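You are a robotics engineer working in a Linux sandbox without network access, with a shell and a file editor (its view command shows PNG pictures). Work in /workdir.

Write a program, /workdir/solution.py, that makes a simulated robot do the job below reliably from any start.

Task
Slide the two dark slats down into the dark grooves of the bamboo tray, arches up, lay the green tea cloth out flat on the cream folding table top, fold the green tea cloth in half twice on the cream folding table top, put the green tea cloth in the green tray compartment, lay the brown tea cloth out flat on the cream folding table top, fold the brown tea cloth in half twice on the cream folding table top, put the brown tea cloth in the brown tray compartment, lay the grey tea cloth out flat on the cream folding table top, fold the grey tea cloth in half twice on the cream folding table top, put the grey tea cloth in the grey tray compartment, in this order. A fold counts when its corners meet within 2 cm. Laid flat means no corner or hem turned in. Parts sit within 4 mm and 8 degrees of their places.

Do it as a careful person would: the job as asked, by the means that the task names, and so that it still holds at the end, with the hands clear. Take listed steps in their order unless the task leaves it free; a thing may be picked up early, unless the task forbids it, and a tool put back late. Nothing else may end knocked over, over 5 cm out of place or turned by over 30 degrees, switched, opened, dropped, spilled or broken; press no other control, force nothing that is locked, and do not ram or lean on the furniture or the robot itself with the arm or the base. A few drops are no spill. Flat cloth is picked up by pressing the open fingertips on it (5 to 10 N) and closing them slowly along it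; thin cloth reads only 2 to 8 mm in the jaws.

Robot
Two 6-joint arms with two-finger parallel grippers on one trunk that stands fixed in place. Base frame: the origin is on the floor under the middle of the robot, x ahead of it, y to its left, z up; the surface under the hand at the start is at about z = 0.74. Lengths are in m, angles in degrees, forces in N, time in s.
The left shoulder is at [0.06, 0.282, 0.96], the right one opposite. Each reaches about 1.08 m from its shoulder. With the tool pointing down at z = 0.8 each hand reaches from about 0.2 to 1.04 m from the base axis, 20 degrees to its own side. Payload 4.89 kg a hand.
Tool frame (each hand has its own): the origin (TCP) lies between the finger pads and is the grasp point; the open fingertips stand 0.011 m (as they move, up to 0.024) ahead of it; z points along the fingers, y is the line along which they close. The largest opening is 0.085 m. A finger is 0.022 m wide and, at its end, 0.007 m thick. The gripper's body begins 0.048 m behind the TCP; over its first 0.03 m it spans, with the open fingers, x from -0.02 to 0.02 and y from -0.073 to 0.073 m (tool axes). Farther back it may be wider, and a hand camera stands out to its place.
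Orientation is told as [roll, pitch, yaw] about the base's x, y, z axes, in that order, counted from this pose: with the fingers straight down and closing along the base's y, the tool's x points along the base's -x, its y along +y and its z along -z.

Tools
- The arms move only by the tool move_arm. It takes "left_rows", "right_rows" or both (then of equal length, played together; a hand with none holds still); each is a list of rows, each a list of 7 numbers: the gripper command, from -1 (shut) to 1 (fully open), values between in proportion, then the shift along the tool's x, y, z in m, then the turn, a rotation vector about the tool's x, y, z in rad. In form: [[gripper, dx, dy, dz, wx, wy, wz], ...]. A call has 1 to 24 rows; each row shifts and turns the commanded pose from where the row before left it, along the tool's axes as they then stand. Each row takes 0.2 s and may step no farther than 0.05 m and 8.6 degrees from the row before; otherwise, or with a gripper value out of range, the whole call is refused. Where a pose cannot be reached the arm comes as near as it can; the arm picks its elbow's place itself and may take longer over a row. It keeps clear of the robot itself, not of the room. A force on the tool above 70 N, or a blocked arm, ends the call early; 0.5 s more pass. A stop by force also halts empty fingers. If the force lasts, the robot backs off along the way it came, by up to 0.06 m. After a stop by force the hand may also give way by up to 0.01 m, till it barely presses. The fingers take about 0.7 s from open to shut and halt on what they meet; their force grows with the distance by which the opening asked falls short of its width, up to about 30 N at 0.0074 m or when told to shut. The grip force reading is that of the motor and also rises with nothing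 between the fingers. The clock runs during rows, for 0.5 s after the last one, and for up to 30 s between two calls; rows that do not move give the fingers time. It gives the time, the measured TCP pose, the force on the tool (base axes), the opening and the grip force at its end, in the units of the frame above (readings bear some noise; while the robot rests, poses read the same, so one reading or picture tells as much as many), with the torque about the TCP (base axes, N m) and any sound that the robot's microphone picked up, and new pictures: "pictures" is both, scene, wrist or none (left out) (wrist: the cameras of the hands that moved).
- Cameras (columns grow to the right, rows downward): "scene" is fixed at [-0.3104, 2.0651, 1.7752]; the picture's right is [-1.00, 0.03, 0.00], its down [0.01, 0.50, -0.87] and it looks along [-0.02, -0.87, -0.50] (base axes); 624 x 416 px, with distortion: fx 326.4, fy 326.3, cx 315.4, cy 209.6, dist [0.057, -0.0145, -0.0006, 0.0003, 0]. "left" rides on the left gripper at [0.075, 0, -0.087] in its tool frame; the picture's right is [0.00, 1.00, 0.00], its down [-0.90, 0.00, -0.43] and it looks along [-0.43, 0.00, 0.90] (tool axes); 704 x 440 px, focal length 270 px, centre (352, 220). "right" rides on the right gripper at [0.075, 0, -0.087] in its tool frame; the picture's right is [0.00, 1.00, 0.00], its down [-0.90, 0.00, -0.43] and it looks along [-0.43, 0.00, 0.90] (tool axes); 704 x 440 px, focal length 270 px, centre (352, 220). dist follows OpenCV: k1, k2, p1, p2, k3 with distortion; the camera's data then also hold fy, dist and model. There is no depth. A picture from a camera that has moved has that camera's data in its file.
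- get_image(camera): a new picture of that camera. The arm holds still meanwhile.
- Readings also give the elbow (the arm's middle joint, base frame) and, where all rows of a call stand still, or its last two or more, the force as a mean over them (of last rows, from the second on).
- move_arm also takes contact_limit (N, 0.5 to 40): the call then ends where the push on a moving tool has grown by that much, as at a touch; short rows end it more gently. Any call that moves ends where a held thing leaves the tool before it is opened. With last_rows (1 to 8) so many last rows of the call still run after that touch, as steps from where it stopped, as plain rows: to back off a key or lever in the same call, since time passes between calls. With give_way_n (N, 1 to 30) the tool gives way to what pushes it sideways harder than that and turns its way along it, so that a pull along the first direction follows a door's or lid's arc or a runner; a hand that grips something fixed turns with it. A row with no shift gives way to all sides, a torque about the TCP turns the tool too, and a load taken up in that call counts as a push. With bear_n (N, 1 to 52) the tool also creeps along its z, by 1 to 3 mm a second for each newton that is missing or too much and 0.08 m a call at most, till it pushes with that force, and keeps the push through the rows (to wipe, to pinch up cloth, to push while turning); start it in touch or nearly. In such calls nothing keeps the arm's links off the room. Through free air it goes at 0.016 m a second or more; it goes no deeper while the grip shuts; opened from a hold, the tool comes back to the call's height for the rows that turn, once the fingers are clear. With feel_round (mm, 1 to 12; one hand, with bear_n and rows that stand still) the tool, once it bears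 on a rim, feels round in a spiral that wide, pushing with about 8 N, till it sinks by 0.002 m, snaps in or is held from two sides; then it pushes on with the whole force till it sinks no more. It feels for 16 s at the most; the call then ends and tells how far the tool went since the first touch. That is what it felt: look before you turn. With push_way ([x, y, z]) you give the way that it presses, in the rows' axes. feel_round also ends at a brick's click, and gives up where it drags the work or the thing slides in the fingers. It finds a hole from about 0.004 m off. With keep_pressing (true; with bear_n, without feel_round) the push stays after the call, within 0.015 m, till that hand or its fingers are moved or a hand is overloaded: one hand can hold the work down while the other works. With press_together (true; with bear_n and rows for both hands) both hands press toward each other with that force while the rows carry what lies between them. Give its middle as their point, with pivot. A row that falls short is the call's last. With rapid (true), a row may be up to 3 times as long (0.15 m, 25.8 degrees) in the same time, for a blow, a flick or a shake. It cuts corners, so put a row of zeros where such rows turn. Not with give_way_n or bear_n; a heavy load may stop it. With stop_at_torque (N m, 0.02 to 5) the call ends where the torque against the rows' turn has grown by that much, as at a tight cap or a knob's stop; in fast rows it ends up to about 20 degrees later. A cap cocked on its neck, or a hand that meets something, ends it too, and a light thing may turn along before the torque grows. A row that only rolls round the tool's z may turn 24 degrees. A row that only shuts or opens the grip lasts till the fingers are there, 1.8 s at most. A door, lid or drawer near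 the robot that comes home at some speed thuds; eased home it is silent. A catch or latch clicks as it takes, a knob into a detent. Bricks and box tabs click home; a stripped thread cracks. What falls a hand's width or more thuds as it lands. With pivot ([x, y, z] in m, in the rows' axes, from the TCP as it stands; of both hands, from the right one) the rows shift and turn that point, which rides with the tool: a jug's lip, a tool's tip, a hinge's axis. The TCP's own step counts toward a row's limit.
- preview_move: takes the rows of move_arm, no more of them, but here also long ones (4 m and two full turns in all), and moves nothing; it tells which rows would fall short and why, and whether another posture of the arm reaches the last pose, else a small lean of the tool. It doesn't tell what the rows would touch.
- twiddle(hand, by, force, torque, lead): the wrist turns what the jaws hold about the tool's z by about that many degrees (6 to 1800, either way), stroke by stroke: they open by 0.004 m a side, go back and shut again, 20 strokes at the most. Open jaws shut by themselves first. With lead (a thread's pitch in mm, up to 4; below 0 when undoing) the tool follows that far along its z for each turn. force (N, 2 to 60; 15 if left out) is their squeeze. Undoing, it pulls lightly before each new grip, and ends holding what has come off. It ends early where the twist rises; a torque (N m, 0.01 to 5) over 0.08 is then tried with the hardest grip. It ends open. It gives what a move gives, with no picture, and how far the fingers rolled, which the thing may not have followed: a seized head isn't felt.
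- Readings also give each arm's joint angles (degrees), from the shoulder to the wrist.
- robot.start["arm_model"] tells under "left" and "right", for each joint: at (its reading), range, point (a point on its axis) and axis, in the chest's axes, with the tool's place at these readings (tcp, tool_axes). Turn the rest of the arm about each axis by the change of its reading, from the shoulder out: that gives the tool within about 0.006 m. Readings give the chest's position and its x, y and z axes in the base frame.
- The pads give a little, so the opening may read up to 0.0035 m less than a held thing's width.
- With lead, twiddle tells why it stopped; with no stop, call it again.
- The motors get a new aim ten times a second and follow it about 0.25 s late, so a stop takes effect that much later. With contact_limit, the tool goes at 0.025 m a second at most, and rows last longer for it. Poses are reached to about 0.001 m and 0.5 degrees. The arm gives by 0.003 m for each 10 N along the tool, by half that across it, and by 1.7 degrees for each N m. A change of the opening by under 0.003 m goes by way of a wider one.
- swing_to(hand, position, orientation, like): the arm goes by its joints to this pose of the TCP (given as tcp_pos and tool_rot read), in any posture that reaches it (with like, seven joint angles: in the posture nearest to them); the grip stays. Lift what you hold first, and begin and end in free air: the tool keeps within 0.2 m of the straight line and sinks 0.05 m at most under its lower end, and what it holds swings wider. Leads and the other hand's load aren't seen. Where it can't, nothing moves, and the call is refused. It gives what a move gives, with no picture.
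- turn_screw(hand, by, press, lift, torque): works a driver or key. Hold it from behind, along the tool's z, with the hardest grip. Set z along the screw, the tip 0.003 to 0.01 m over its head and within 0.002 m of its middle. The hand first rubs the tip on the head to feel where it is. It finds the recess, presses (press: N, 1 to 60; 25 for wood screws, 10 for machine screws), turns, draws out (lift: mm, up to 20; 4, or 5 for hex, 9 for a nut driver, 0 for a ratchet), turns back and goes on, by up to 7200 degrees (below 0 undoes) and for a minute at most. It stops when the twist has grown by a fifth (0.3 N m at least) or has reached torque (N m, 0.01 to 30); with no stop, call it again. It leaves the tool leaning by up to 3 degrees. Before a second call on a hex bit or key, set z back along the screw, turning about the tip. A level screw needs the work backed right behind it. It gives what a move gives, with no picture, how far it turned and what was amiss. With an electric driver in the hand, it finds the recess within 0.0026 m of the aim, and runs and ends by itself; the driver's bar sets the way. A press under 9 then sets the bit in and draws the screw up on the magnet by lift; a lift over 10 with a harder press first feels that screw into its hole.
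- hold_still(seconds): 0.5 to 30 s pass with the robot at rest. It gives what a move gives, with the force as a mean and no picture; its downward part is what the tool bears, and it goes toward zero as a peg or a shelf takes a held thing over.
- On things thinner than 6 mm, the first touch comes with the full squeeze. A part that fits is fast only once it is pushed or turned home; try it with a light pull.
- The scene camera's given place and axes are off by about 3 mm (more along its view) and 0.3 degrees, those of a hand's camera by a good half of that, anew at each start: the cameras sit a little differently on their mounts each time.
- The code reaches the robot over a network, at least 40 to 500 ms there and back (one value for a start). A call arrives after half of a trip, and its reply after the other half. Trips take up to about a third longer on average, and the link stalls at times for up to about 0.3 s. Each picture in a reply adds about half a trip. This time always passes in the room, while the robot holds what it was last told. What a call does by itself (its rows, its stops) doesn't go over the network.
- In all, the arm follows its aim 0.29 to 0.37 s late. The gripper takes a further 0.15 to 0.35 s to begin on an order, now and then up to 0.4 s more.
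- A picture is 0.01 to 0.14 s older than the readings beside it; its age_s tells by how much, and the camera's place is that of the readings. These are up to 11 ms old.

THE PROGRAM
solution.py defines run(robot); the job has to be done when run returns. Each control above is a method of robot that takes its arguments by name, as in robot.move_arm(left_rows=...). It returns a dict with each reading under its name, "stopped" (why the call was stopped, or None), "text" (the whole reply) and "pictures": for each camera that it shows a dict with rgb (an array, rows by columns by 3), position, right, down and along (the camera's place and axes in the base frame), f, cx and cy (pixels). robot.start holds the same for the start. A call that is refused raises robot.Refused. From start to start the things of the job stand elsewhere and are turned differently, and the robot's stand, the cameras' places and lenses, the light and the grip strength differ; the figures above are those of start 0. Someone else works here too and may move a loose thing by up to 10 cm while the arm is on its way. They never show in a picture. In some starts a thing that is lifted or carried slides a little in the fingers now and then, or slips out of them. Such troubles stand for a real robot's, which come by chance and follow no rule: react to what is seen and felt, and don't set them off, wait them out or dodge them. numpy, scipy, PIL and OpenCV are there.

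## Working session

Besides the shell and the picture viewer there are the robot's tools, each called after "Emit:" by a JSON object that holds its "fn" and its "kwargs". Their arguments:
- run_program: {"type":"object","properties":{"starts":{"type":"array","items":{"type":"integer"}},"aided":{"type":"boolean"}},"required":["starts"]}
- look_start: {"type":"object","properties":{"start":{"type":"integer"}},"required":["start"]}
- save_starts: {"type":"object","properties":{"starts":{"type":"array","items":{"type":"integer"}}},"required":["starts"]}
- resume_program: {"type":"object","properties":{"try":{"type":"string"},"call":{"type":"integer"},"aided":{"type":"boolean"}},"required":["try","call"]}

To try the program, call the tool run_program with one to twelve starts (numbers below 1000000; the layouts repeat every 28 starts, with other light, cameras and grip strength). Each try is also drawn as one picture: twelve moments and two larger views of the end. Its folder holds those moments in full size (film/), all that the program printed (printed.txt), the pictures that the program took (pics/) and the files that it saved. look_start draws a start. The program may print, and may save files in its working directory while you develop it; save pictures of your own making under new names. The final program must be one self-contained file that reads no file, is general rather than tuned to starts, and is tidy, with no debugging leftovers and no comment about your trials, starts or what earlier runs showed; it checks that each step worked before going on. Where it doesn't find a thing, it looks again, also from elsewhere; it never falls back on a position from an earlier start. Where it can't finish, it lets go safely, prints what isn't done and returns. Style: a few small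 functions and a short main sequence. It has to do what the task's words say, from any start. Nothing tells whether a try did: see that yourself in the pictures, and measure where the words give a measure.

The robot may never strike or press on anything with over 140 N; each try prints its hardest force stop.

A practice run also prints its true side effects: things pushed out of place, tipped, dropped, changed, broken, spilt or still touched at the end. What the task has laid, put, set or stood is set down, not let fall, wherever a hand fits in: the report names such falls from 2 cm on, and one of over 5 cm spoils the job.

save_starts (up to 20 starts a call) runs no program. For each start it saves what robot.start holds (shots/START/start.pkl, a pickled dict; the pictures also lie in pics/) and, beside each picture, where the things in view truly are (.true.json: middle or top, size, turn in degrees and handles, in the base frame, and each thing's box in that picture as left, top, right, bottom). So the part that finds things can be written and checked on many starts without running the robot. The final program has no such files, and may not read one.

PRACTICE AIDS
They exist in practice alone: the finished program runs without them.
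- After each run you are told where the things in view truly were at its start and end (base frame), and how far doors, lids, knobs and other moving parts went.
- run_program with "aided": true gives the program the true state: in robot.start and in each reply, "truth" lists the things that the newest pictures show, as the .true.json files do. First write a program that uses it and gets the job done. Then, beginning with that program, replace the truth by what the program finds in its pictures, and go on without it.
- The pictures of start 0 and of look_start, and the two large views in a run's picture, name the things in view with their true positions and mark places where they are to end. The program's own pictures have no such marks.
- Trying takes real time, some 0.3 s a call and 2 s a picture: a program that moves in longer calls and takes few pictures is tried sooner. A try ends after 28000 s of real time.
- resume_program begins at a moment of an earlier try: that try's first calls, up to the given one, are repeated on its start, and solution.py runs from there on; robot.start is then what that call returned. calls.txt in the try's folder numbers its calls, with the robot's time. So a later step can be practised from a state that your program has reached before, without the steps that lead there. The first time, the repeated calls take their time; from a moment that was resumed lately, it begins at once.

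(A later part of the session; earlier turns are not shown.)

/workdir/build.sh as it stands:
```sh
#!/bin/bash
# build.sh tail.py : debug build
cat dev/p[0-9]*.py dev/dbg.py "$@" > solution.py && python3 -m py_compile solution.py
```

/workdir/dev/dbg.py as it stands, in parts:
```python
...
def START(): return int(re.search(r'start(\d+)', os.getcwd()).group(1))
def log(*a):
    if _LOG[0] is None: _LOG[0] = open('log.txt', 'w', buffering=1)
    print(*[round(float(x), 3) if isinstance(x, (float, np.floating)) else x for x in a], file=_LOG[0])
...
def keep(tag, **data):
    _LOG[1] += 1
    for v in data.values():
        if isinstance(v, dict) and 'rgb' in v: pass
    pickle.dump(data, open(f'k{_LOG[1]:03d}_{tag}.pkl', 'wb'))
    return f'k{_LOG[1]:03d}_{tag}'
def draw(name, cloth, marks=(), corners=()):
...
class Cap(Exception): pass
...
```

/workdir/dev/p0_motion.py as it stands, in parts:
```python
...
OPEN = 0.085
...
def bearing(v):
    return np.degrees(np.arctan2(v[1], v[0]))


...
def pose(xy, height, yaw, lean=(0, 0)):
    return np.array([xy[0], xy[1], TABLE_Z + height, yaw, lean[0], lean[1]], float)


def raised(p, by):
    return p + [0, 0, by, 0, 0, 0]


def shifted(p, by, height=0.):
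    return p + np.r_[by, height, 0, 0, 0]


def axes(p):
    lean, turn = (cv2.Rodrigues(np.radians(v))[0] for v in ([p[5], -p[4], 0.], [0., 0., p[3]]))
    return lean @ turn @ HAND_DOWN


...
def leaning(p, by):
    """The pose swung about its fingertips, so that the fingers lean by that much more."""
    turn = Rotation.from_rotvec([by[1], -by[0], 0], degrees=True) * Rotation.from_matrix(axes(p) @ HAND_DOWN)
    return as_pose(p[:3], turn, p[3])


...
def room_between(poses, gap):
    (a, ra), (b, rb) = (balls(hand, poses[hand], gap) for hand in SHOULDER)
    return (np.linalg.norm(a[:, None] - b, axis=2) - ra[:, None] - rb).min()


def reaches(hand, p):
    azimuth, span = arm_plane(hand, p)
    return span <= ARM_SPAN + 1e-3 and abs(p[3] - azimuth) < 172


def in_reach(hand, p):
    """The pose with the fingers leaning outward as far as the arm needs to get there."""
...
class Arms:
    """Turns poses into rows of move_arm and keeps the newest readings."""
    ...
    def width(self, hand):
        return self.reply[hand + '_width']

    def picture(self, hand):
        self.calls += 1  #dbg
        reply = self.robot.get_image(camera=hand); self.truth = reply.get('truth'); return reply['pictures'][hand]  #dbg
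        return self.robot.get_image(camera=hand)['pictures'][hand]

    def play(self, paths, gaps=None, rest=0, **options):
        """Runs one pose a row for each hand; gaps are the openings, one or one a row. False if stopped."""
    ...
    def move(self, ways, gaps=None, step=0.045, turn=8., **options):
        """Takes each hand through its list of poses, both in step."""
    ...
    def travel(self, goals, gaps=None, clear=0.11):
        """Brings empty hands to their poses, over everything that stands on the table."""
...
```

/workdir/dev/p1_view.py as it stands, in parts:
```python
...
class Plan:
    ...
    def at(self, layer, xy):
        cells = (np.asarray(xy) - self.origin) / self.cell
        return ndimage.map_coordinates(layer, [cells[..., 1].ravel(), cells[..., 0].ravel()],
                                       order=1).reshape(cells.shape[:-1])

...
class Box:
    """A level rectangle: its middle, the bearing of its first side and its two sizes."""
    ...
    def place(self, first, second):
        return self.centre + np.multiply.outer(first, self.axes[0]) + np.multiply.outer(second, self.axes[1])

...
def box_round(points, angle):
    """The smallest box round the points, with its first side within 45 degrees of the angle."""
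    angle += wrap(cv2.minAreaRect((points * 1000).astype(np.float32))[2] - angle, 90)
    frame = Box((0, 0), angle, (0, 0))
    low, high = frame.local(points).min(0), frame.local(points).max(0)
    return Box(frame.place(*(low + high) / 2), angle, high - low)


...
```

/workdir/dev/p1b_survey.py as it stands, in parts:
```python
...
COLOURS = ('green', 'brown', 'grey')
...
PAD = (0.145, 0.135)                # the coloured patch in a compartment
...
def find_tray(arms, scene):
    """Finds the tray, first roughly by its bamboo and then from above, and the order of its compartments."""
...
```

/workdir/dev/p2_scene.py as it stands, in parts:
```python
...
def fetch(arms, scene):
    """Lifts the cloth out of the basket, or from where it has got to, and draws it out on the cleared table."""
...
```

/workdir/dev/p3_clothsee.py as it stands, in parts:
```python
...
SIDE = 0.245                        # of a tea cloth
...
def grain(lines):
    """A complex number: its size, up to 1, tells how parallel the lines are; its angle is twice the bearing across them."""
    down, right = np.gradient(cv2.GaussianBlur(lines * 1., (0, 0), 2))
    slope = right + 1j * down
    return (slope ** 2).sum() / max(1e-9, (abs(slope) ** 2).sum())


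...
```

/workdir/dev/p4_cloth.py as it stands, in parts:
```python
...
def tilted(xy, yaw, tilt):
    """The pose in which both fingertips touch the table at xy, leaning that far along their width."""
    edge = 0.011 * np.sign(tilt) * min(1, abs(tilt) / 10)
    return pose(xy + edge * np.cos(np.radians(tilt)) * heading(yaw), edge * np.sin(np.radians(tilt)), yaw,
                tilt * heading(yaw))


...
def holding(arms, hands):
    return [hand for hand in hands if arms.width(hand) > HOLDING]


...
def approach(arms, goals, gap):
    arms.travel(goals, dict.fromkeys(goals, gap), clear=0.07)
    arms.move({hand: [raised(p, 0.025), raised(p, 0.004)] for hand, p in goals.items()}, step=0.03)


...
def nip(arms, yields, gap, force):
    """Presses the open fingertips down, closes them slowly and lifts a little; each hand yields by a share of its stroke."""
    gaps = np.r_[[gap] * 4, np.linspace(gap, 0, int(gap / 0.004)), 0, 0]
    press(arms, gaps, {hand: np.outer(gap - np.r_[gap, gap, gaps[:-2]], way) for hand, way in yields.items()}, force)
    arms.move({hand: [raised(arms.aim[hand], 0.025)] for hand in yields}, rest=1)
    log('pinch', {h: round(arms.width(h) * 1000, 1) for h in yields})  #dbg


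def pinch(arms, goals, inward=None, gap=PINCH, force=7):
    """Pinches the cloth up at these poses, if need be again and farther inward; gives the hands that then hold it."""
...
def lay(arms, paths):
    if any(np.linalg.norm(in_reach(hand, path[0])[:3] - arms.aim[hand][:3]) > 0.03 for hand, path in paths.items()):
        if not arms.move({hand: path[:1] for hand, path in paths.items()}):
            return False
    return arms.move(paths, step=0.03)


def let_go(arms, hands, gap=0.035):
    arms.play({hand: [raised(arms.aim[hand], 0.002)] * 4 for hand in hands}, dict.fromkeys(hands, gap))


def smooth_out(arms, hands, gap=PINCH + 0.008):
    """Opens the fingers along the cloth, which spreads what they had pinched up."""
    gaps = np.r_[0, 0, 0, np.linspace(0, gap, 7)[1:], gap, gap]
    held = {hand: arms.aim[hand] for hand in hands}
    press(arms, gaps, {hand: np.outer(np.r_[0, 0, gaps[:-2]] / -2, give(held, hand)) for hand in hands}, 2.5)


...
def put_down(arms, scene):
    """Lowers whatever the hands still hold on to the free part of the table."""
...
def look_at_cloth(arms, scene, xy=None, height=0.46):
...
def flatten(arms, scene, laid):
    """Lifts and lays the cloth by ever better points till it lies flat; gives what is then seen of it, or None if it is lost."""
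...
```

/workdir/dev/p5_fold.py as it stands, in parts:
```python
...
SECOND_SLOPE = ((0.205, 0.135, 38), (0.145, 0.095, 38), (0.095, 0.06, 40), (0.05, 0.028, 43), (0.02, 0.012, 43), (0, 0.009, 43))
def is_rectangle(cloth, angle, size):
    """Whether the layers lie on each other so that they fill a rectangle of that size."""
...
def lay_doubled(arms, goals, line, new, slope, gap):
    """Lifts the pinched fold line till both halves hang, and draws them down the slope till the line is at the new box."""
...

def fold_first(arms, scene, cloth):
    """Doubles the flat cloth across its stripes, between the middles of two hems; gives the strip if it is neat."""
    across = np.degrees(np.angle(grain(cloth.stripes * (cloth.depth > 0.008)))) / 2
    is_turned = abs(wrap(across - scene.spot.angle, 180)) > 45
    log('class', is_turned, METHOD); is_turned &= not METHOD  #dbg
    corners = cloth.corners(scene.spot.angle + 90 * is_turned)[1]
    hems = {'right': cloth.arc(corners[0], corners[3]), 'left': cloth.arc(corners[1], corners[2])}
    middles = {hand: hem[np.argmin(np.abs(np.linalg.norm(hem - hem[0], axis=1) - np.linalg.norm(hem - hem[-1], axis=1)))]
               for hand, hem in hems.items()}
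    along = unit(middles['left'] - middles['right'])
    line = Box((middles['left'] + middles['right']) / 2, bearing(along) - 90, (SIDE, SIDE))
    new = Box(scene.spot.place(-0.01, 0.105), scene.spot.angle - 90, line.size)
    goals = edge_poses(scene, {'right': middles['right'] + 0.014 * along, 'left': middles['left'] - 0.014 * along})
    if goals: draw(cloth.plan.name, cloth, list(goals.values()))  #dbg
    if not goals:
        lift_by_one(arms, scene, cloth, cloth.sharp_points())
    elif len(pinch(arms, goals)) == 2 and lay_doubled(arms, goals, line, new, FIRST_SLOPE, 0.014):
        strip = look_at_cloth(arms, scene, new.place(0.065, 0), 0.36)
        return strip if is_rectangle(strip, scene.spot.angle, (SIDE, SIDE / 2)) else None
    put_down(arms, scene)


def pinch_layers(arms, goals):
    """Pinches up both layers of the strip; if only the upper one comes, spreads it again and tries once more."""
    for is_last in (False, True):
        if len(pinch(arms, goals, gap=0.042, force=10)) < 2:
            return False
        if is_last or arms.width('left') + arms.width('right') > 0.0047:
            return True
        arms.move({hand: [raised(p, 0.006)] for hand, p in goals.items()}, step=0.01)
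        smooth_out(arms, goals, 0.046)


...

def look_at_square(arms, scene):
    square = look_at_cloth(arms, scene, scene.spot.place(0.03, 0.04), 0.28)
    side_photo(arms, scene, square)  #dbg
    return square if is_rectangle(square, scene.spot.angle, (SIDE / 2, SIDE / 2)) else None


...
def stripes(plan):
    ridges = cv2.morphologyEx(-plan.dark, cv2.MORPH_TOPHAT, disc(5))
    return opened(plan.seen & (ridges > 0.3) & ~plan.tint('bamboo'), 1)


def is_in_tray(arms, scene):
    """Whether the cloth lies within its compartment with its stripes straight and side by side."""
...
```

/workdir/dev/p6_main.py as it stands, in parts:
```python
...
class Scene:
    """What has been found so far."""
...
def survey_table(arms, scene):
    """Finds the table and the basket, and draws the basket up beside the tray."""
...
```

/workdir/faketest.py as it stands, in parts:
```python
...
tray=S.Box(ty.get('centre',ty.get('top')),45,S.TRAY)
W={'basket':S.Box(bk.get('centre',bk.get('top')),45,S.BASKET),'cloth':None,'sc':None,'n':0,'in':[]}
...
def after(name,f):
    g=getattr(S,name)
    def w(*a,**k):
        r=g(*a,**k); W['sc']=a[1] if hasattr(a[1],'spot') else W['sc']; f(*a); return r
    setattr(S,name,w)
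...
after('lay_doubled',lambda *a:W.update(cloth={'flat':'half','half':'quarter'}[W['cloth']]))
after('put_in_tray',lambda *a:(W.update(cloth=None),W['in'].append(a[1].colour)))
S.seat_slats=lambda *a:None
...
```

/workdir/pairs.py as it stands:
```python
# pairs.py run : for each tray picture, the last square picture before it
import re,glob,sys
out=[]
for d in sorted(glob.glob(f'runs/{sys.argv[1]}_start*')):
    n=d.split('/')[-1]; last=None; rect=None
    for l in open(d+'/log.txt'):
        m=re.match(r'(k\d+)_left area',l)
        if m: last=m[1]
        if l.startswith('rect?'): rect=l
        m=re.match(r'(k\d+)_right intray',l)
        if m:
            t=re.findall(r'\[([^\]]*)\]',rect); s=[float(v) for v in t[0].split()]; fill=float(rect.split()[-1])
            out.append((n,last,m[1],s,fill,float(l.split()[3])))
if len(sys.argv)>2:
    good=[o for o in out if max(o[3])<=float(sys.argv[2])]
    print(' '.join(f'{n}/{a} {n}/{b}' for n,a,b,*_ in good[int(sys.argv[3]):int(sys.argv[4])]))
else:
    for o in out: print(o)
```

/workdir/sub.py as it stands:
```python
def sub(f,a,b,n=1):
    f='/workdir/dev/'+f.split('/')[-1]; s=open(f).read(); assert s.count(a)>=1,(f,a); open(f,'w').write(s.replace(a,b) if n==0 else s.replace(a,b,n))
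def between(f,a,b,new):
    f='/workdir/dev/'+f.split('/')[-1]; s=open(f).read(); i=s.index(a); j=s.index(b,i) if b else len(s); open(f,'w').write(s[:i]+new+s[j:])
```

```bash
cd /workdir; cp -r dev dev_bak12
python3 - <<'E'
from sub import *
between('p5_fold.py','def pinch_layers','def look_at_square','''def middle_poses(scene, strip):
    """The box along the strip, and the hands' poses at both ends of the line across its middle, the left one leaning away."""
    box, corners = strip.corners(scene.spot.angle)
    line = Box(np.mean([tip.xy for tip in corners], 0), bearing(corners[1].xy + corners[2].xy - corners[0].xy - corners[3].xy), box.size)
    row = line.place(0, np.arange(-0.1, 0.1, 0.001))
    row = row[strip.plan.at(strip.depth, row) > 0.009]
    line.centre = row.mean(0)
    for lean in range(6, 40, 2):
        goals = {'right': tilted(row[5], line.angle + 90, 0), 'left': tilted(row[-1], line.angle - 90, lean)}
        if room_between(goals, 0.042) > 0.017:
            break
    draw(strip.plan.name, strip, list(goals.values())); log('room', lean, [reaches(h, p) for h, p in goals.items()])  #dbg
    return line, goals


def fold_second(arms, scene, strip):
    """Doubles the strip across its middle once both its layers are pinched up evenly; gives the square if it is neat."""
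    for gap in (0.036, 0.038, 0.034, 0.036, 0.038):
        line, goals = middle_poses(scene, strip)
        if len(pinch(arms, goals, gap=gap, force=10)) == 2 and 0.0028 < arms.width('right') < 0.006:
            new = Box(scene.spot.place(-0.035, 0.04), scene.spot.angle, line.size)
            if lay_doubled(arms, goals, line, new, SECOND_SLOPE, 0.018):
                return look_at_square(arms, scene)
            return put_down(arms, scene)
        arms.move({hand: [raised(p, 0.006)] for hand, p in goals.items()}, step=0.01)
        smooth_out(arms, goals, gap + 0.006)
        strip = look_at_strip(arms, scene)
        if not strip:
            break


def look_at_strip(arms, scene):
    strip = look_at_cloth(arms, scene, scene.spot.place(-0.01, 0.04), 0.36)
    return strip if is_rectangle(strip, scene.spot.angle, (SIDE, SIDE / 2)) else None


''')
between('p5_fold.py','def fold_first','    hems =','''def fold_first(arms, scene, cloth):
    """Doubles the flat cloth between the middles of two hems; gives the strip if it is neat."""
    corners = cloth.corners(scene.spot.angle)[1]
''')
sub('p5_fold.py','''        strip = look_at_cloth(arms, scene, new.place(0.065, 0), 0.36)
        return strip if is_rectangle(strip, scene.spot.angle, (SIDE, SIDE / 2)) else None
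    put_down''','''        return look_at_strip(arms, scene)
    put_down''')
open('dev/e19.py','w').write('''
ORDER = list(range(261, 273))

def scoop(arms, scene, square, off, gap=0.035):
    arms.travel({'left': scene.park['left']})
    box = box_round(square.outline, scene.spot.angle)
    row = box.place(np.arange(-0.1, 0.1, 0.001), off)
    edge = row[square.plan.at(square.depth, row) > 0.0005][0]
    goal = pose(edge + (gap / 2 - 0.004) * box.axes[0], 0.003, box.angle - 90, 5 * box.axes[0])
    draw(square.plan.name, square, [goal]); log('scoop', gap)
    approach(arms, {'right': goal}, gap)
    nip(arms, {'right': 0.5 * box.axes[0]}, gap, 8)
    if 0.0027 < arms.width('right') < 0.0055:
        return box
    low = raised(arms.aim['right'], -0.018)
    arms.move({'right': [low]}, step=0.01)
    arms.play({'right': [shifted(low, -share * gap / 2 * box.axes[0]) for share in (0, 0, 0.25, 0.5, 0.75, 1)]},
              {'right': gap * np.array([0.25, 0.5, 0.75, 1, 1, 1])})

def see_square(arms, scene, u):
    sq = look_at_cloth(arms, scene, scene.spot.place(u, 0.04), 0.28)
    if sq.outline is None: return None
    box = box_round(sq.outline, 45); order = abs(grain(stripes(sq.plan) & (sq.depth > 0.003)))
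    log('SQ', sq.plan.name, (box.size * 1000).round(), sq.area / box.size.prod(), order)
    return sq if box.size.max() < 0.155 and order > 0.6 else None

def carry(arms, scene, box, off, lean, end, photo, floor):
    here = arms.aim['right']; U = end.axes[0]
    up = [leaning(shifted(here, 0.02 * box.axes[0], 0.05), 0.7 * lean * box.axes[0]), leaning(shifted(here, 0.03 * box.axes[0], 0.125), (lean - 5) * box.axes[0])] if lean else [raised(here, 0.15)]
    arms.move({'right': up}, step=0.03)
    path = [pose(end.place(a, off), h - floor, end.angle - 90, l * U) for a, h, l in
            ((0.125, 0.15, lean), (0.08, 0.11, max(lean, 7)), (0.025, 0.07, max(0.8 * lean, 13)), (-0.02, 0.038, max(0.6 * lean, 20)), (-0.037, 0.024, 20), (-0.035, 0.016, 20))]
    if photo:
        arms.move({'right': path[:1]}, rest=2)
        log('HANG', keep('hang', pic=arms.picture('right')))
        if photo > 1:
            p = pose(end.place(0.125 + 0.11, 0), 0.14, end.angle - 180, -45 * U)
            arms.travel({'left': p}, {'left': OPEN}); log('FACE', keep('face', pic=arms.picture('left')))
            arms.travel({'left': scene.park['left']})
    if lay(arms, {'right': path}) and holding(arms, ['right']):
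        let_go(arms, ['right'], 0.018)
        arms.move({'right': [shifted(path[-1], -0.015 * U, 0.02)]}, step=0.01)
    put_down(arms, scene)

def run(robot):
    global is_flat, check_time, look_at_square
    A = Arms(robot); sc = Scene(); n = ORDER.index(START()) if START() in ORDER else 1
    log(time.ctime()); t0 = time.time(); late = lambda m: time.time() - t0 > m * 60
    def check_time(arms):
        if late(33): raise Cap()
    flat = is_flat
    is_flat = lambda cloth, angle, slack: flat(cloth, angle, min(1, 0.3 + 2 * slack))
    look_at_square = lambda a, s: see_square(a, s, 0.03)
    find_tray(A, sc); rng = np.random.default_rng(n)
    try:
        survey_table(A, sc)
        for k, colour in enumerate(COLOURS):
            sc.colour, sc.is_new = colour, True
            if late(27): break
            cloth = flatten(A, sc, fetch(A, sc)); log('FLAT', A.reply['time_s'])
            strip = cloth and fold_first(A, sc, cloth)
            sq = strip and fold_second(A, sc, strip)
            log('FOLDED', bool(strip), bool(sq), A.reply['time_s'])
            done = 0; u = 0.03
            for c in range(12):
                if not sq or late(40): break
                v = (n + k + done) % 4 if done < 1 else rng.integers(4); off, lean = 0.025 * (v % 2), 45 * (v // 2)
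                box = scoop(A, sc, sq, off)
                if box is not None and (done == 5 or c >= 9 or late(38)):
                    log('CYCLE tray', v, A.width('right') * 1000)
                    carry(A, sc, box, off, lean, Box(sc.tray.place(0, sc.places[colour]), sc.tray.angle, PAD), 1, 0); is_in_tray(A, sc); break
                if box is not None:
                    log('CYCLE table', v, A.width('right') * 1000); done += 1; u = -0.05
                    carry(A, sc, box, off, lean, Box(sc.spot.place(-0.065, 0.04), sc.spot.angle, PAD), 2 if done < 4 else 1, 0.007)
                sq = see_square(A, sc, u)
            if not sq and not late(27):
                heap = look_at_cloth(A, sc)
                xy = heap.plan.xy.reshape(-1, 2)[np.argmax(heap.depth)]
                pinch(A, {'left': in_reach('left', pose(xy, 0.004, sc.spot.angle - 90))}, gap=0.05)
                over = pose(sc.spot.place(0.47, 0), 0.3, sc.spot.angle - 90)
                A.move({'left': [raised(A.aim['left'], 0.28), over, raised(over, -0.27)]}); let_go(A, ['left']) ; log('DUMPED')
                A.travel({'left': sc.park['left']}); break
    except (Cap, Trouble) as e:
        log('END', repr(e)); print(repr(e))
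    log(time.ctime())
''')
E
sed -n 1,60p fake.py
```

```text
"""kinematic stand-in for the robot: checks row limits and code paths offline"""
import pickle,json,sys,os,numpy as np
from scipy.spatial.transform import Rotation as Rot
R0=np.diag([-1.,1,-1])
class Fake:
    class Refused(Exception): pass
    def __init__(s,st,pic=None):
        s.start=pickle.load(open(f'/workdir/shots/{st}/start.pkl','rb')); s.r=dict(s.start); s.pic=pic
        T={}
        for c in ['scene','left','right']:
            for x in json.load(open(f'/workdir/shots/{st}/pics/000_{c}.true.json'))['things']: T[(x['name'],tuple(x.get('centre',x.get('top'))))]=x
        s.start['truth']=list(T.values())
    def move_arm(s,**k):
        r=dict(s.r)
        for h in('left','right'):
            rows=k.get(h+'_rows')
            if not rows: continue
            assert len(rows)<=24
            p=np.array(r[h+'_tcp_pos']); R=Rot.from_euler('xyz',r[h+'_tool_rot'],degrees=True).as_matrix()@R0
            f=3 if k.get('rapid') else 1
            for w in rows:
                assert np.linalg.norm(w[1:4])<=0.05*f and np.degrees(np.linalg.norm(w[4:]))<=8.6*f and abs(w[0])<=1,w
                p=p+R@w[1:4]; R=R@Rot.from_rotvec(w[4:]).as_matrix()
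            r[h+'_tcp_pos']=list(p); r[h+'_tool_rot']=list(Rot.from_matrix(R@R0).as_euler('xyz',degrees=True)); r[h+'_width']=max(0.002,(w[0]+1)*0.0425)
            n=len(rows)
        r['time_s']+=0.2*n+0.9; r['stopped']=None; s.r=r; return r
    def get_image(s,camera):
        import cv2
        p=np.array(s.r[camera+'_tcp_pos']); R=Rot.from_euler('xyz',s.r[camera+'_tool_rot'],degrees=True).as_matrix()@R0
        pic=dict(position=p+R@[0.075,0,-0.087],right=R@[0,1,0],down=R@[-0.903,0,-0.43],along=R@[-0.43,0,0.903],f=270.5,cx=352,cy=220)
        pic['rgb']=s.pic(pic); return {'pictures':{camera:pic}}
```

```bash
cd /workdir; python3 - <<'E'
from sub import *
between('e19.py',"                pinch(A, {'left': in_reach","    except (Cap",'''                A.travel({'left': sc.park['left']})
                pinch(A, {'right': in_reach('right', pose(xy, 0.004, sc.spot.angle))}, gap=0.055)
                over = pose(sc.tray.place(0, sc.places[colour]), 0.27, sc.spot.angle)
                A.move({'right': [raised(A.aim['right'], 0.25), over, raised(over, -0.23)]}); let_go(A, ['right']); log('DUMPED')
''')
s=open('faketest.py').read()
s=s.replace("after('put_in_tray'","if hasattr(S,'carry'): after('is_in_tray',lambda *a:(W.update(cloth=None),W['in'].append(a[1].colour)))\nafter('put_in_tray'")
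open('faketest.py','w').write(s)
E
./build.sh dev/e19.py; mkdir -p /tmp/f/000_start261; cd /tmp/f/000_start261; rm -f *; time python3 /workdir/faketest.py 14; grep -c . log.txt; grep ROOM log.txt | head; grep -E 'CYCLE|SQ|FOLDED|END' log.txt | head -30
```

```text
759
  #51 t100 n12 3.3/0s L 0.664 0.318 h0.256 y-44 l0 w2.0 R 0.552 0.206 h0.256 y-44 l0 w2.0 ROOM -0.002
  #250 t486 n12 3.3/0s L 0.664 0.319 h0.256 y-45 l0 w2.0 R 0.552 0.206 h0.256 y-45 l0 w2.0 ROOM -0.002
  #449 t873 n12 3.3/0s L 0.664 0.318 h0.256 y-44 l0 w2.0 R 0.552 0.206 h0.256 y-44 l0 w2.0 ROOM -0.002
SQ k014_left [120. 121.] 1.001 0.917
FOLDED True True 210.5
CYCLE table 0 3.0
SQ k018_left [120. 121.] 0.992 0.907
CYCLE table 3 3.0
SQ k022_left [120. 121.] 0.992 0.907
CYCLE table 2 3.0
SQ k026_left [120. 121.] 0.992 0.907
CYCLE table 2 3.0
SQ k029_left [120. 121.] 0.992 0.907
CYCLE table 1 3.0
SQ k032_left [120. 121.] 0.992 0.907
CYCLE tray 1 3.0
SQ k044_left [120. 121.] 1.002 0.918
FOLDED True True 596.6
CYCLE table 1 3.0
SQ k048_left [120. 121.] 0.992 0.907
CYCLE table 0 3.0
SQ k052_left [120. 121.] 0.992 0.907
CYCLE table 0 3.0
SQ k056_left [120. 121.] 0.992 0.907
CYCLE table 0 3.0
SQ k059_left [120. 121.] 0.992 0.907
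CYCLE table 0 3.0
SQ k062_left [120. 121.] 0.992 0.907
CYCLE tray 3 3.0
SQ k074_left [120. 122.] 0.998 0.928
FOLDED True True 983.5
CYCLE table 2 3.0
SQ k078_left [120. 122.] 0.99 0.915
real	0m29.464s
user	0m28.682s
sys	0m1.189s
```

Emit:
{"fn": "run_program", "kwargs": {"starts": [261,262,263,264,265,266,267,268,269,270,271,272], "aided": true}}

```text
start 261: the program ran to its end; ended at 439 s after 210 calls; force stops 0; side effects: none; picture: runs/023_start261/film.png
truly, at the start (base frame, m): bamboo tray middle [0.658, -0.169, 0.756], turned -135.0 degrees; dark slat middle [0.397, 0.09, 0.761], turned -134.0 degrees; dark slat middle [0.461, 0.024, 0.761], turned -137.0 degrees; green tea cloth middle [0.705, 0.09, 0.758]; cream folding table top top [0.992, 0.223, 0.74], turned -135.0 degrees; green tray compartment top [0.542, -0.053, 0.747], turned -135.0 degrees; brown tea cloth middle [0.819, -0.043, 0.758]; brown tray compartment top [0.658, -0.169, 0.747], turned -135.0 degrees; grey tea cloth middle [0.932, -0.168, 0.761]; grey tray compartment top [0.775, -0.286, 0.747], turned -135.0 degrees; narrow basket middle [0.817, -0.037, 0.757], turned -139.0 degrees
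truly, at the end (base frame, m): bamboo tray middle [0.658, -0.169, 0.756], turned -135.0 degrees; dark slat middle [0.397, 0.09, 0.761], turned -134.0 degrees; dark slat middle [0.461, 0.024, 0.761], turned -137.0 degrees; green tea cloth middle [0.641, 0.157, 0.745]; cream folding table top top [0.992, 0.223, 0.74], turned -135.0 degrees; green tray compartment top [0.542, -0.053, 0.747], turned -135.0 degrees; brown tea cloth middle [1.015, 0.33, 0.758]; brown tray compartment top [0.658, -0.169, 0.747], turned -135.0 degrees; grey tea cloth middle [1.136, 0.212, 0.761]; grey tray compartment top [0.775, -0.286, 0.747], turned -135.0 degrees

start 262: the program ran to its end; ended at 463 s after 245 calls; force stops 0; side effects: none; picture: runs/023_start262/film.png
truly, at the start (base frame, m): bamboo tray middle [0.633, -0.227, 0.756], turned -136.0 degrees; dark slat middle [0.419, 0.003, 0.765], turned -135.0 degrees; dark slat middle [0.447, -0.025, 0.765], turned -135.0 degrees; green tea cloth middle [0.675, 0.103, 0.758]; cream folding table top top [0.992, 0.152, 0.74], turned -135.0 degrees; green tray compartment top [0.518, -0.109, 0.747], turned -136.0 degrees; brown tea cloth middle [0.821, 0.008, 0.758]; brown tray compartment top [0.633, -0.227, 0.747], turned -136.0 degrees; grey tea cloth middle [0.965, -0.08, 0.761]; grey tray compartment top [0.748, -0.345, 0.747], turned -136.0 degrees
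truly, at the end (base frame, m): bamboo tray middle [0.633, -0.227, 0.756], turned -136.0 degrees; dark slat middle [0.419, 0.003, 0.765], turned -135.0 degrees; dark slat middle [0.447, -0.025, 0.765], turned -135.0 degrees; green tea cloth middle [0.751, 0.235, 0.746]; cream folding table top top [0.992, 0.152, 0.74], turned -135.0 degrees; green tray compartment top [0.518, -0.109, 0.747], turned -136.0 degrees; brown tea cloth middle [1.008, 0.253, 0.758]; brown tray compartment top [0.633, -0.227, 0.747], turned -136.0 degrees; grey tea cloth middle [1.13, 0.135, 0.761]; grey tray compartment top [0.748, -0.345, 0.747], turned -136.0 degrees

start 263: the program ran to its end; ended at 443 s after 214 calls; force stops 0; side effects: none; picture: runs/023_start263/film.png
truly, at the start (base frame, m): bamboo tray middle [0.591, -0.171, 0.756], turned -135.0 degrees; dark slat middle [0.348, 0.074, 0.765], turned -135.0 degrees; dark slat middle [0.376, 0.045, 0.765], turned -135.0 degrees; green tea cloth middle [0.623, 0.243, 0.758]; cream folding table top top [0.922, 0.223, 0.74], turned -135.0 degrees; green tray compartment top [0.475, -0.055, 0.747], turned -135.0 degrees; brown tea cloth middle [0.72, 0.098, 0.758]; brown tray compartment top [0.591, -0.171, 0.747], turned -135.0 degrees; grey tea cloth middle [0.818, -0.04, 0.761]; grey tray compartment top [0.708, -0.288, 0.747], turned -135.0 degrees; narrow basket middle [0.719, 0.104, 0.757], turned -146.0 degrees
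truly, at the end (base frame, m): bamboo tray middle [0.591, -0.171, 0.756], turned -135.0 degrees; dark slat middle [0.348, 0.074, 0.765], turned -135.0 degrees; dark slat middle [0.376, 0.045, 0.765], turned -135.0 degrees; green tea cloth middle [0.47, -0.047, 0.752]; cream folding table top top [0.922, 0.223, 0.74], turned -135.0 degrees; green tray compartment top [0.475, -0.055, 0.747], turned -135.0 degrees; brown tea cloth middle [0.945, 0.333, 0.758]; brown tray compartment top [0.591, -0.171, 0.747], turned -135.0 degrees; grey tea cloth middle [1.065, 0.214, 0.761]; grey tray compartment top [0.708, -0.288, 0.747], turned -135.0 degrees; narrow basket middle [0.943, 0.338, 0.757], turned -136.0 degrees

start 264: the program ran to its end; ended at 682 s after 327 calls; force stops 0; side effects: none; picture: runs/023_start264/film.png
truly, at the start (base frame, m): bamboo tray middle [0.615, -0.194, 0.756], turned -135.0 degrees; dark slat middle [0.383, 0.038, 0.765], turned -135.0 degrees; dark slat middle [0.412, 0.01, 0.765], turned -135.0 degrees; green tea cloth middle [0.692, 0.138, 0.758]; cream folding table top top [0.957, 0.188, 0.74], turned -135.0 degrees; green tray compartment top [0.499, -0.077, 0.747], turned -135.0 degrees; brown tea cloth middle [0.815, 0.015, 0.758]; brown tray compartment top [0.615, -0.194, 0.747], turned -135.0 degrees; grey tea cloth middle [0.939, -0.101, 0.761]; grey tray compartment top [0.732, -0.31, 0.747], turned -135.0 degrees; narrow basket middle [0.813, 0.021, 0.757], turned -134.0 degrees
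truly, at the end (base frame, m): bamboo tray middle [0.615, -0.194, 0.756], turned -135.0 degrees; dark slat middle [0.383, 0.038, 0.765], turned -135.0 degrees; dark slat middle [0.412, 0.01, 0.765], turned -135.0 degrees; green tea cloth middle [0.499, -0.076, 0.767]; cream folding table top top [0.957, 0.188, 0.74], turned -135.0 degrees; green tray compartment top [0.499, -0.077, 0.747], turned -135.0 degrees; brown tea cloth middle [0.62, -0.189, 0.753]; brown tray compartment top [0.615, -0.194, 0.747], turned -135.0 degrees; grey tea cloth middle [1.1, 0.178, 0.761]; grey tray compartment top [0.732, -0.31, 0.747], turned -135.0 degrees; narrow basket middle [0.977, 0.302, 0.757], turned -135.0 degrees

start 265: the program ran to its end; ended at 542 s after 264 calls; force stops 0; side effects: none; picture: runs/023_start265/film.png
truly, at the start (base frame, m): bamboo tray middle [0.644, -0.241, 0.756], turned -136.0 degrees; dark slat middle [0.419, 0.003, 0.765], turned -135.0 degrees; dark slat middle [0.447, -0.025, 0.765], turned -135.0 degrees; green tea cloth middle [0.78, 0.086, 0.758]; cream folding table top top [0.992, 0.152, 0.74], turned -135.0 degrees; green tray compartment top [0.528, -0.124, 0.747], turned -136.0 degrees; brown tea cloth middle [0.886, -0.053, 0.758]; brown tray compartment top [0.644, -0.241, 0.747], turned -136.0 degrees; grey tea cloth middle [0.993, -0.184, 0.761]; grey tray compartment top [0.759, -0.359, 0.747], turned -136.0 degrees
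truly, at the end (base frame, m): bamboo tray middle [0.644, -0.241, 0.756], turned -136.0 degrees; dark slat middle [0.419, 0.003, 0.765], turned -135.0 degrees; dark slat middle [0.447, -0.025, 0.765], turned -135.0 degrees; green tea cloth middle [0.522, -0.116, 0.754]; cream folding table top top [0.992, 0.152, 0.74], turned -135.0 degrees; green tray compartment top [0.528, -0.124, 0.747], turned -136.0 degrees; brown tea cloth middle [1.009, 0.253, 0.758]; brown tray compartment top [0.644, -0.241, 0.747], turned -136.0 degrees; grey tea cloth middle [1.13, 0.135, 0.761]; grey tray compartment top [0.759, -0.359, 0.747], turned -136.0 degrees; narrow basket middle [1.007, 0.259, 0.757], turned -135.0 degrees

start 266: the program ran to its end; ended at 536 s after 271 calls; force stops 0; side effects: none; picture: runs/023_start266/film.png
truly, at the start (base frame, m): bamboo tray middle [0.615, -0.123, 0.756], turned -135.0 degrees; dark slat middle [0.383, 0.109, 0.765], turned -135.0 degrees; dark slat middle [0.412, 0.081, 0.765], turned -135.0 degrees; green tea cloth middle [0.601, 0.172, 0.758]; cream folding table top top [0.957, 0.258, 0.74], turned -135.0 degrees; green tray compartment top [0.499, -0.006, 0.747], turned -135.0 degrees; brown tea cloth middle [0.731, 0.056, 0.758]; brown tray compartment top [0.615, -0.123, 0.747], turned -135.0 degrees; grey tea cloth middle [0.861, -0.052, 0.761]; grey tray compartment top [0.732, -0.24, 0.747], turned -135.0 degrees; narrow basket middle [0.729, 0.062, 0.757], turned -131.0 degrees
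truly, at the end (base frame, m): bamboo tray middle [0.615, -0.123, 0.756], turned -135.0 degrees; dark slat middle [0.383, 0.109, 0.765], turned -135.0 degrees; dark slat middle [0.412, 0.081, 0.765], turned -135.0 degrees; green tea cloth middle [0.601, 0.186, 0.748]; cream folding table top top [0.957, 0.258, 0.74], turned -135.0 degrees; green tray compartment top [0.499, -0.006, 0.747], turned -135.0 degrees; brown tea cloth middle [0.981, 0.366, 0.758]; brown tray compartment top [0.615, -0.123, 0.747], turned -135.0 degrees; grey tea cloth middle [1.102, 0.248, 0.761]; grey tray compartment top [0.732, -0.24, 0.747], turned -135.0 degrees

start 267: the program ran to its end; ended at 520 s after 254 calls; force stops 0; side effects: none; picture: runs/023_start267/film.png
truly, at the start (base frame, m): bamboo tray middle [0.651, -0.229, 0.756], turned -135.0 degrees; dark slat middle [0.419, 0.003, 0.765], turned -135.0 degrees; dark slat middle [0.447, -0.025, 0.765], turned -135.0 degrees; green tea cloth middle [0.615, 0.066, 0.758]; cream folding table top top [0.992, 0.152, 0.74], turned -135.0 degrees; green tray compartment top [0.534, -0.112, 0.747], turned -135.0 degrees; brown tea cloth middle [0.739, -0.056, 0.758]; brown tray compartment top [0.651, -0.229, 0.747], turned -135.0 degrees; grey tea cloth middle [0.864, -0.171, 0.761]; grey tray compartment top [0.767, -0.346, 0.747], turned -135.0 degrees; narrow basket middle [0.737, -0.05, 0.757], turned -134.0 degrees
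truly, at the end (base frame, m): bamboo tray middle [0.651, -0.229, 0.756], turned -135.0 degrees; dark slat middle [0.419, 0.003, 0.765], turned -135.0 degrees; dark slat middle [0.447, -0.025, 0.765], turned -135.0 degrees; green tea cloth middle [0.546, -0.108, 0.768]; cream folding table top top [0.992, 0.152, 0.74], turned -135.0 degrees; green tray compartment top [0.534, -0.112, 0.747], turned -135.0 degrees; brown tea cloth middle [0.706, 0.098, 0.742]; brown tray compartment top [0.651, -0.229, 0.747], turned -135.0 degrees; grey tea cloth middle [1.137, 0.139, 0.761]; grey tray compartment top [0.767, -0.346, 0.747], turned -135.0 degrees
Cap()

start 268: the program ran to its end; ended at 485 s after 246 calls; force stops 0; side effects: none; picture: runs/023_start268/film.png
truly, at the start (base frame, m): bamboo tray middle [0.651, -0.229, 0.756], turned -135.0 degrees; dark slat middle [0.395, 0.024, 0.761], turned -135.0 degrees; dark slat middle [0.447, -0.025, 0.765], turned -135.0 degrees; green tea cloth middle [0.629, 0.079, 0.758]; cream folding table top top [0.992, 0.152, 0.74], turned -135.0 degrees; green tray compartment top [0.534, -0.112, 0.747], turned -135.0 degrees; brown tea cloth middle [0.772, -0.021, 0.758]; brown tray compartment top [0.651, -0.229, 0.747], turned -135.0 degrees; grey tea cloth middle [0.914, -0.113, 0.761]; grey tray compartment top [0.767, -0.346, 0.747], turned -135.0 degrees
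truly, at the end (base frame, m): bamboo tray middle [0.651, -0.229, 0.756], turned -135.0 degrees; dark slat middle [0.395, 0.024, 0.761], turned -135.0 degrees; dark slat middle [0.447, -0.025, 0.765], turned -135.0 degrees; green tea cloth middle [0.528, -0.111, 0.753]; cream folding table top top [0.992, 0.152, 0.74], turned -135.0 degrees; green tray compartment top [0.534, -0.112, 0.747], turned -135.0 degrees; brown tea cloth middle [1.019, 0.263, 0.758]; brown tray compartment top [0.651, -0.229, 0.747], turned -135.0 degrees; grey tea cloth middle [1.14, 0.144, 0.761]; grey tray compartment top [0.767, -0.346, 0.747], turned -135.0 degrees; narrow basket middle [1.017, 0.269, 0.757], turned -136.0 degrees

start 269: the program ran to its end; ended at 504 s after 226 calls; force stops 0; side effects: none; picture: runs/023_start269/film.png
truly, at the start (base frame, m): bamboo tray middle [0.657, -0.244, 0.756], turned -134.0 degrees; dark slat middle [0.413, 0.036, 0.761], turned -138.0 degrees; dark slat middle [0.447, -0.025, 0.765], turned -135.0 degrees; green tea cloth middle [0.695, 0.068, 0.758]; cream folding table top top [0.992, 0.152, 0.74], turned -135.0 degrees; green tray compartment top [0.538, -0.13, 0.747], turned -134.0 degrees; brown tea cloth middle [0.832, -0.04, 0.758]; brown tray compartment top [0.657, -0.244, 0.747], turned -134.0 degrees; grey tea cloth middle [0.968, -0.14, 0.761]; grey tray compartment top [0.775, -0.359, 0.747], turned -134.0 degrees; narrow basket middle [0.83, -0.034, 0.757], turned -128.0 degrees
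truly, at the end (base frame, m): bamboo tray middle [0.657, -0.244, 0.756], turned -134.0 degrees; dark slat middle [0.413, 0.036, 0.761], turned -138.0 degrees; dark slat middle [0.447, -0.025, 0.765], turned -135.0 degrees; green tea cloth middle [0.54, -0.124, 0.753]; cream folding table top top [0.992, 0.152, 0.74], turned -135.0 degrees; green tray compartment top [0.538, -0.13, 0.747], turned -134.0 degrees; brown tea cloth middle [1.01, 0.254, 0.758]; brown tray compartment top [0.657, -0.244, 0.747], turned -134.0 degrees; grey tea cloth middle [1.132, 0.136, 0.761]; grey tray compartment top [0.775, -0.359, 0.747], turned -134.0 degrees; narrow basket middle [1.008, 0.26, 0.757], turned -135.0 degrees

start 270: the program ran to its end; ended at 504 s after 262 calls; force stops 0; side effects: none; picture: runs/023_start270/film.png
truly, at the start (base frame, m): bamboo tray middle [0.615, -0.194, 0.756], turned -135.0 degrees; dark slat middle [0.383, 0.038, 0.765], turned -135.0 degrees; dark slat middle [0.412, 0.01, 0.765], turned -135.0 degrees; green tea cloth middle [0.651, 0.194, 0.758]; cream folding table top top [0.957, 0.188, 0.74], turned -135.0 degrees; green tray compartment top [0.499, -0.077, 0.747], turned -135.0 degrees; brown tea cloth middle [0.78, 0.077, 0.758]; brown tray compartment top [0.615, -0.194, 0.747], turned -135.0 degrees; grey tea cloth middle [0.909, -0.033, 0.761]; grey tray compartment top [0.732, -0.31, 0.747], turned -135.0 degrees; narrow basket middle [0.778, 0.083, 0.757], turned -132.0 degrees
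truly, at the end (base frame, m): bamboo tray middle [0.615, -0.194, 0.756], turned -135.0 degrees; dark slat middle [0.383, 0.038, 0.765], turned -135.0 degrees; dark slat middle [0.412, 0.01, 0.765], turned -135.0 degrees; green tea cloth middle [0.502, -0.078, 0.754]; cream folding table top top [0.957, 0.188, 0.74], turned -135.0 degrees; green tray compartment top [0.499, -0.077, 0.747], turned -135.0 degrees; brown tea cloth middle [0.98, 0.296, 0.758]; brown tray compartment top [0.615, -0.194, 0.747], turned -135.0 degrees; grey tea cloth middle [1.101, 0.177, 0.761]; grey tray compartment top [0.732, -0.31, 0.747], turned -135.0 degrees; narrow basket middle [0.978, 0.301, 0.757], turned -135.0 degrees

start 271: the program ran to its end; ended at 514 s after 255 calls; force stops 0; side effects: none; picture: runs/023_start271/film.png
truly, at the start (base frame, m): bamboo tray middle [0.651, -0.229, 0.756], turned -135.0 degrees; dark slat middle [0.401, 0.018, 0.761], turned -137.0 degrees; dark slat middle [0.451, -0.022, 0.765], turned -135.0 degrees; green tea cloth middle [0.763, 0.074, 0.758]; cream folding table top top [0.992, 0.152, 0.74], turned -135.0 degrees; green tray compartment top [0.534, -0.112, 0.747], turned -135.0 degrees; brown tea cloth middle [0.853, -0.075, 0.758]; brown tray compartment top [0.651, -0.229, 0.747], turned -135.0 degrees; grey tea cloth middle [0.944, -0.217, 0.761]; grey tray compartment top [0.767, -0.346, 0.747], turned -135.0 degrees; narrow basket middle [0.853, -0.069, 0.757], turned -148.0 degrees
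truly, at the end (base frame, m): bamboo tray middle [0.651, -0.229, 0.756], turned -135.0 degrees; dark slat middle [0.401, 0.018, 0.761], turned -137.0 degrees; dark slat middle [0.451, -0.022, 0.765], turned -135.0 degrees; green tea cloth middle [0.53, -0.103, 0.754]; cream folding table top top [0.992, 0.152, 0.74], turned -135.0 degrees; green tray compartment top [0.534, -0.112, 0.747], turned -135.0 degrees; brown tea cloth middle [0.714, 0.09, 0.742]; brown tray compartment top [0.651, -0.229, 0.747], turned -135.0 degrees; grey tea cloth middle [1.14, 0.145, 0.761]; grey tray compartment top [0.767, -0.346, 0.747], turned -135.0 degrees
Cap()

start 272: the program ran to its end; ended at 404 s after 193 calls; force stops 0; side effects: none; picture: runs/023_start272/film.png
truly, at the start (base frame, m): bamboo tray middle [0.564, -0.157, 0.756], turned -134.0 degrees; dark slat middle [0.348, 0.074, 0.765], turned -135.0 degrees; dark slat middle [0.376, 0.045, 0.765], turned -135.0 degrees; green tea cloth middle [0.595, 0.225, 0.758]; cream folding table top top [0.922, 0.223, 0.74], turned -135.0 degrees; green tray compartment top [0.445, -0.043, 0.747], turned -134.0 degrees; brown tea cloth middle [0.699, 0.085, 0.758]; brown tray compartment top [0.564, -0.157, 0.747], turned -134.0 degrees; grey tea cloth middle [0.804, -0.048, 0.761]; grey tray compartment top [0.684, -0.271, 0.747], turned -134.0 degrees; narrow basket middle [0.698, 0.091, 0.757], turned -143.0 degrees
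truly, at the end (base frame, m): bamboo tray middle [0.564, -0.157, 0.756], turned -134.0 degrees; dark slat middle [0.348, 0.074, 0.765], turned -135.0 degrees; dark slat middle [0.376, 0.045, 0.765], turned -135.0 degrees; green tea cloth middle [0.447, -0.039, 0.754]; cream folding table top top [0.922, 0.223, 0.74], turned -135.0 degrees; green tray compartment top [0.445, -0.043, 0.747], turned -134.0 degrees; brown tea cloth middle [0.936, 0.328, 0.758]; brown tray compartment top [0.564, -0.157, 0.747], turned -134.0 degrees; grey tea cloth middle [1.058, 0.21, 0.761]; grey tray compartment top [0.684, -0.271, 0.747], turned -134.0 degrees; narrow basket middle [0.934, 0.333, 0.757], turned -135.0 degrees
```

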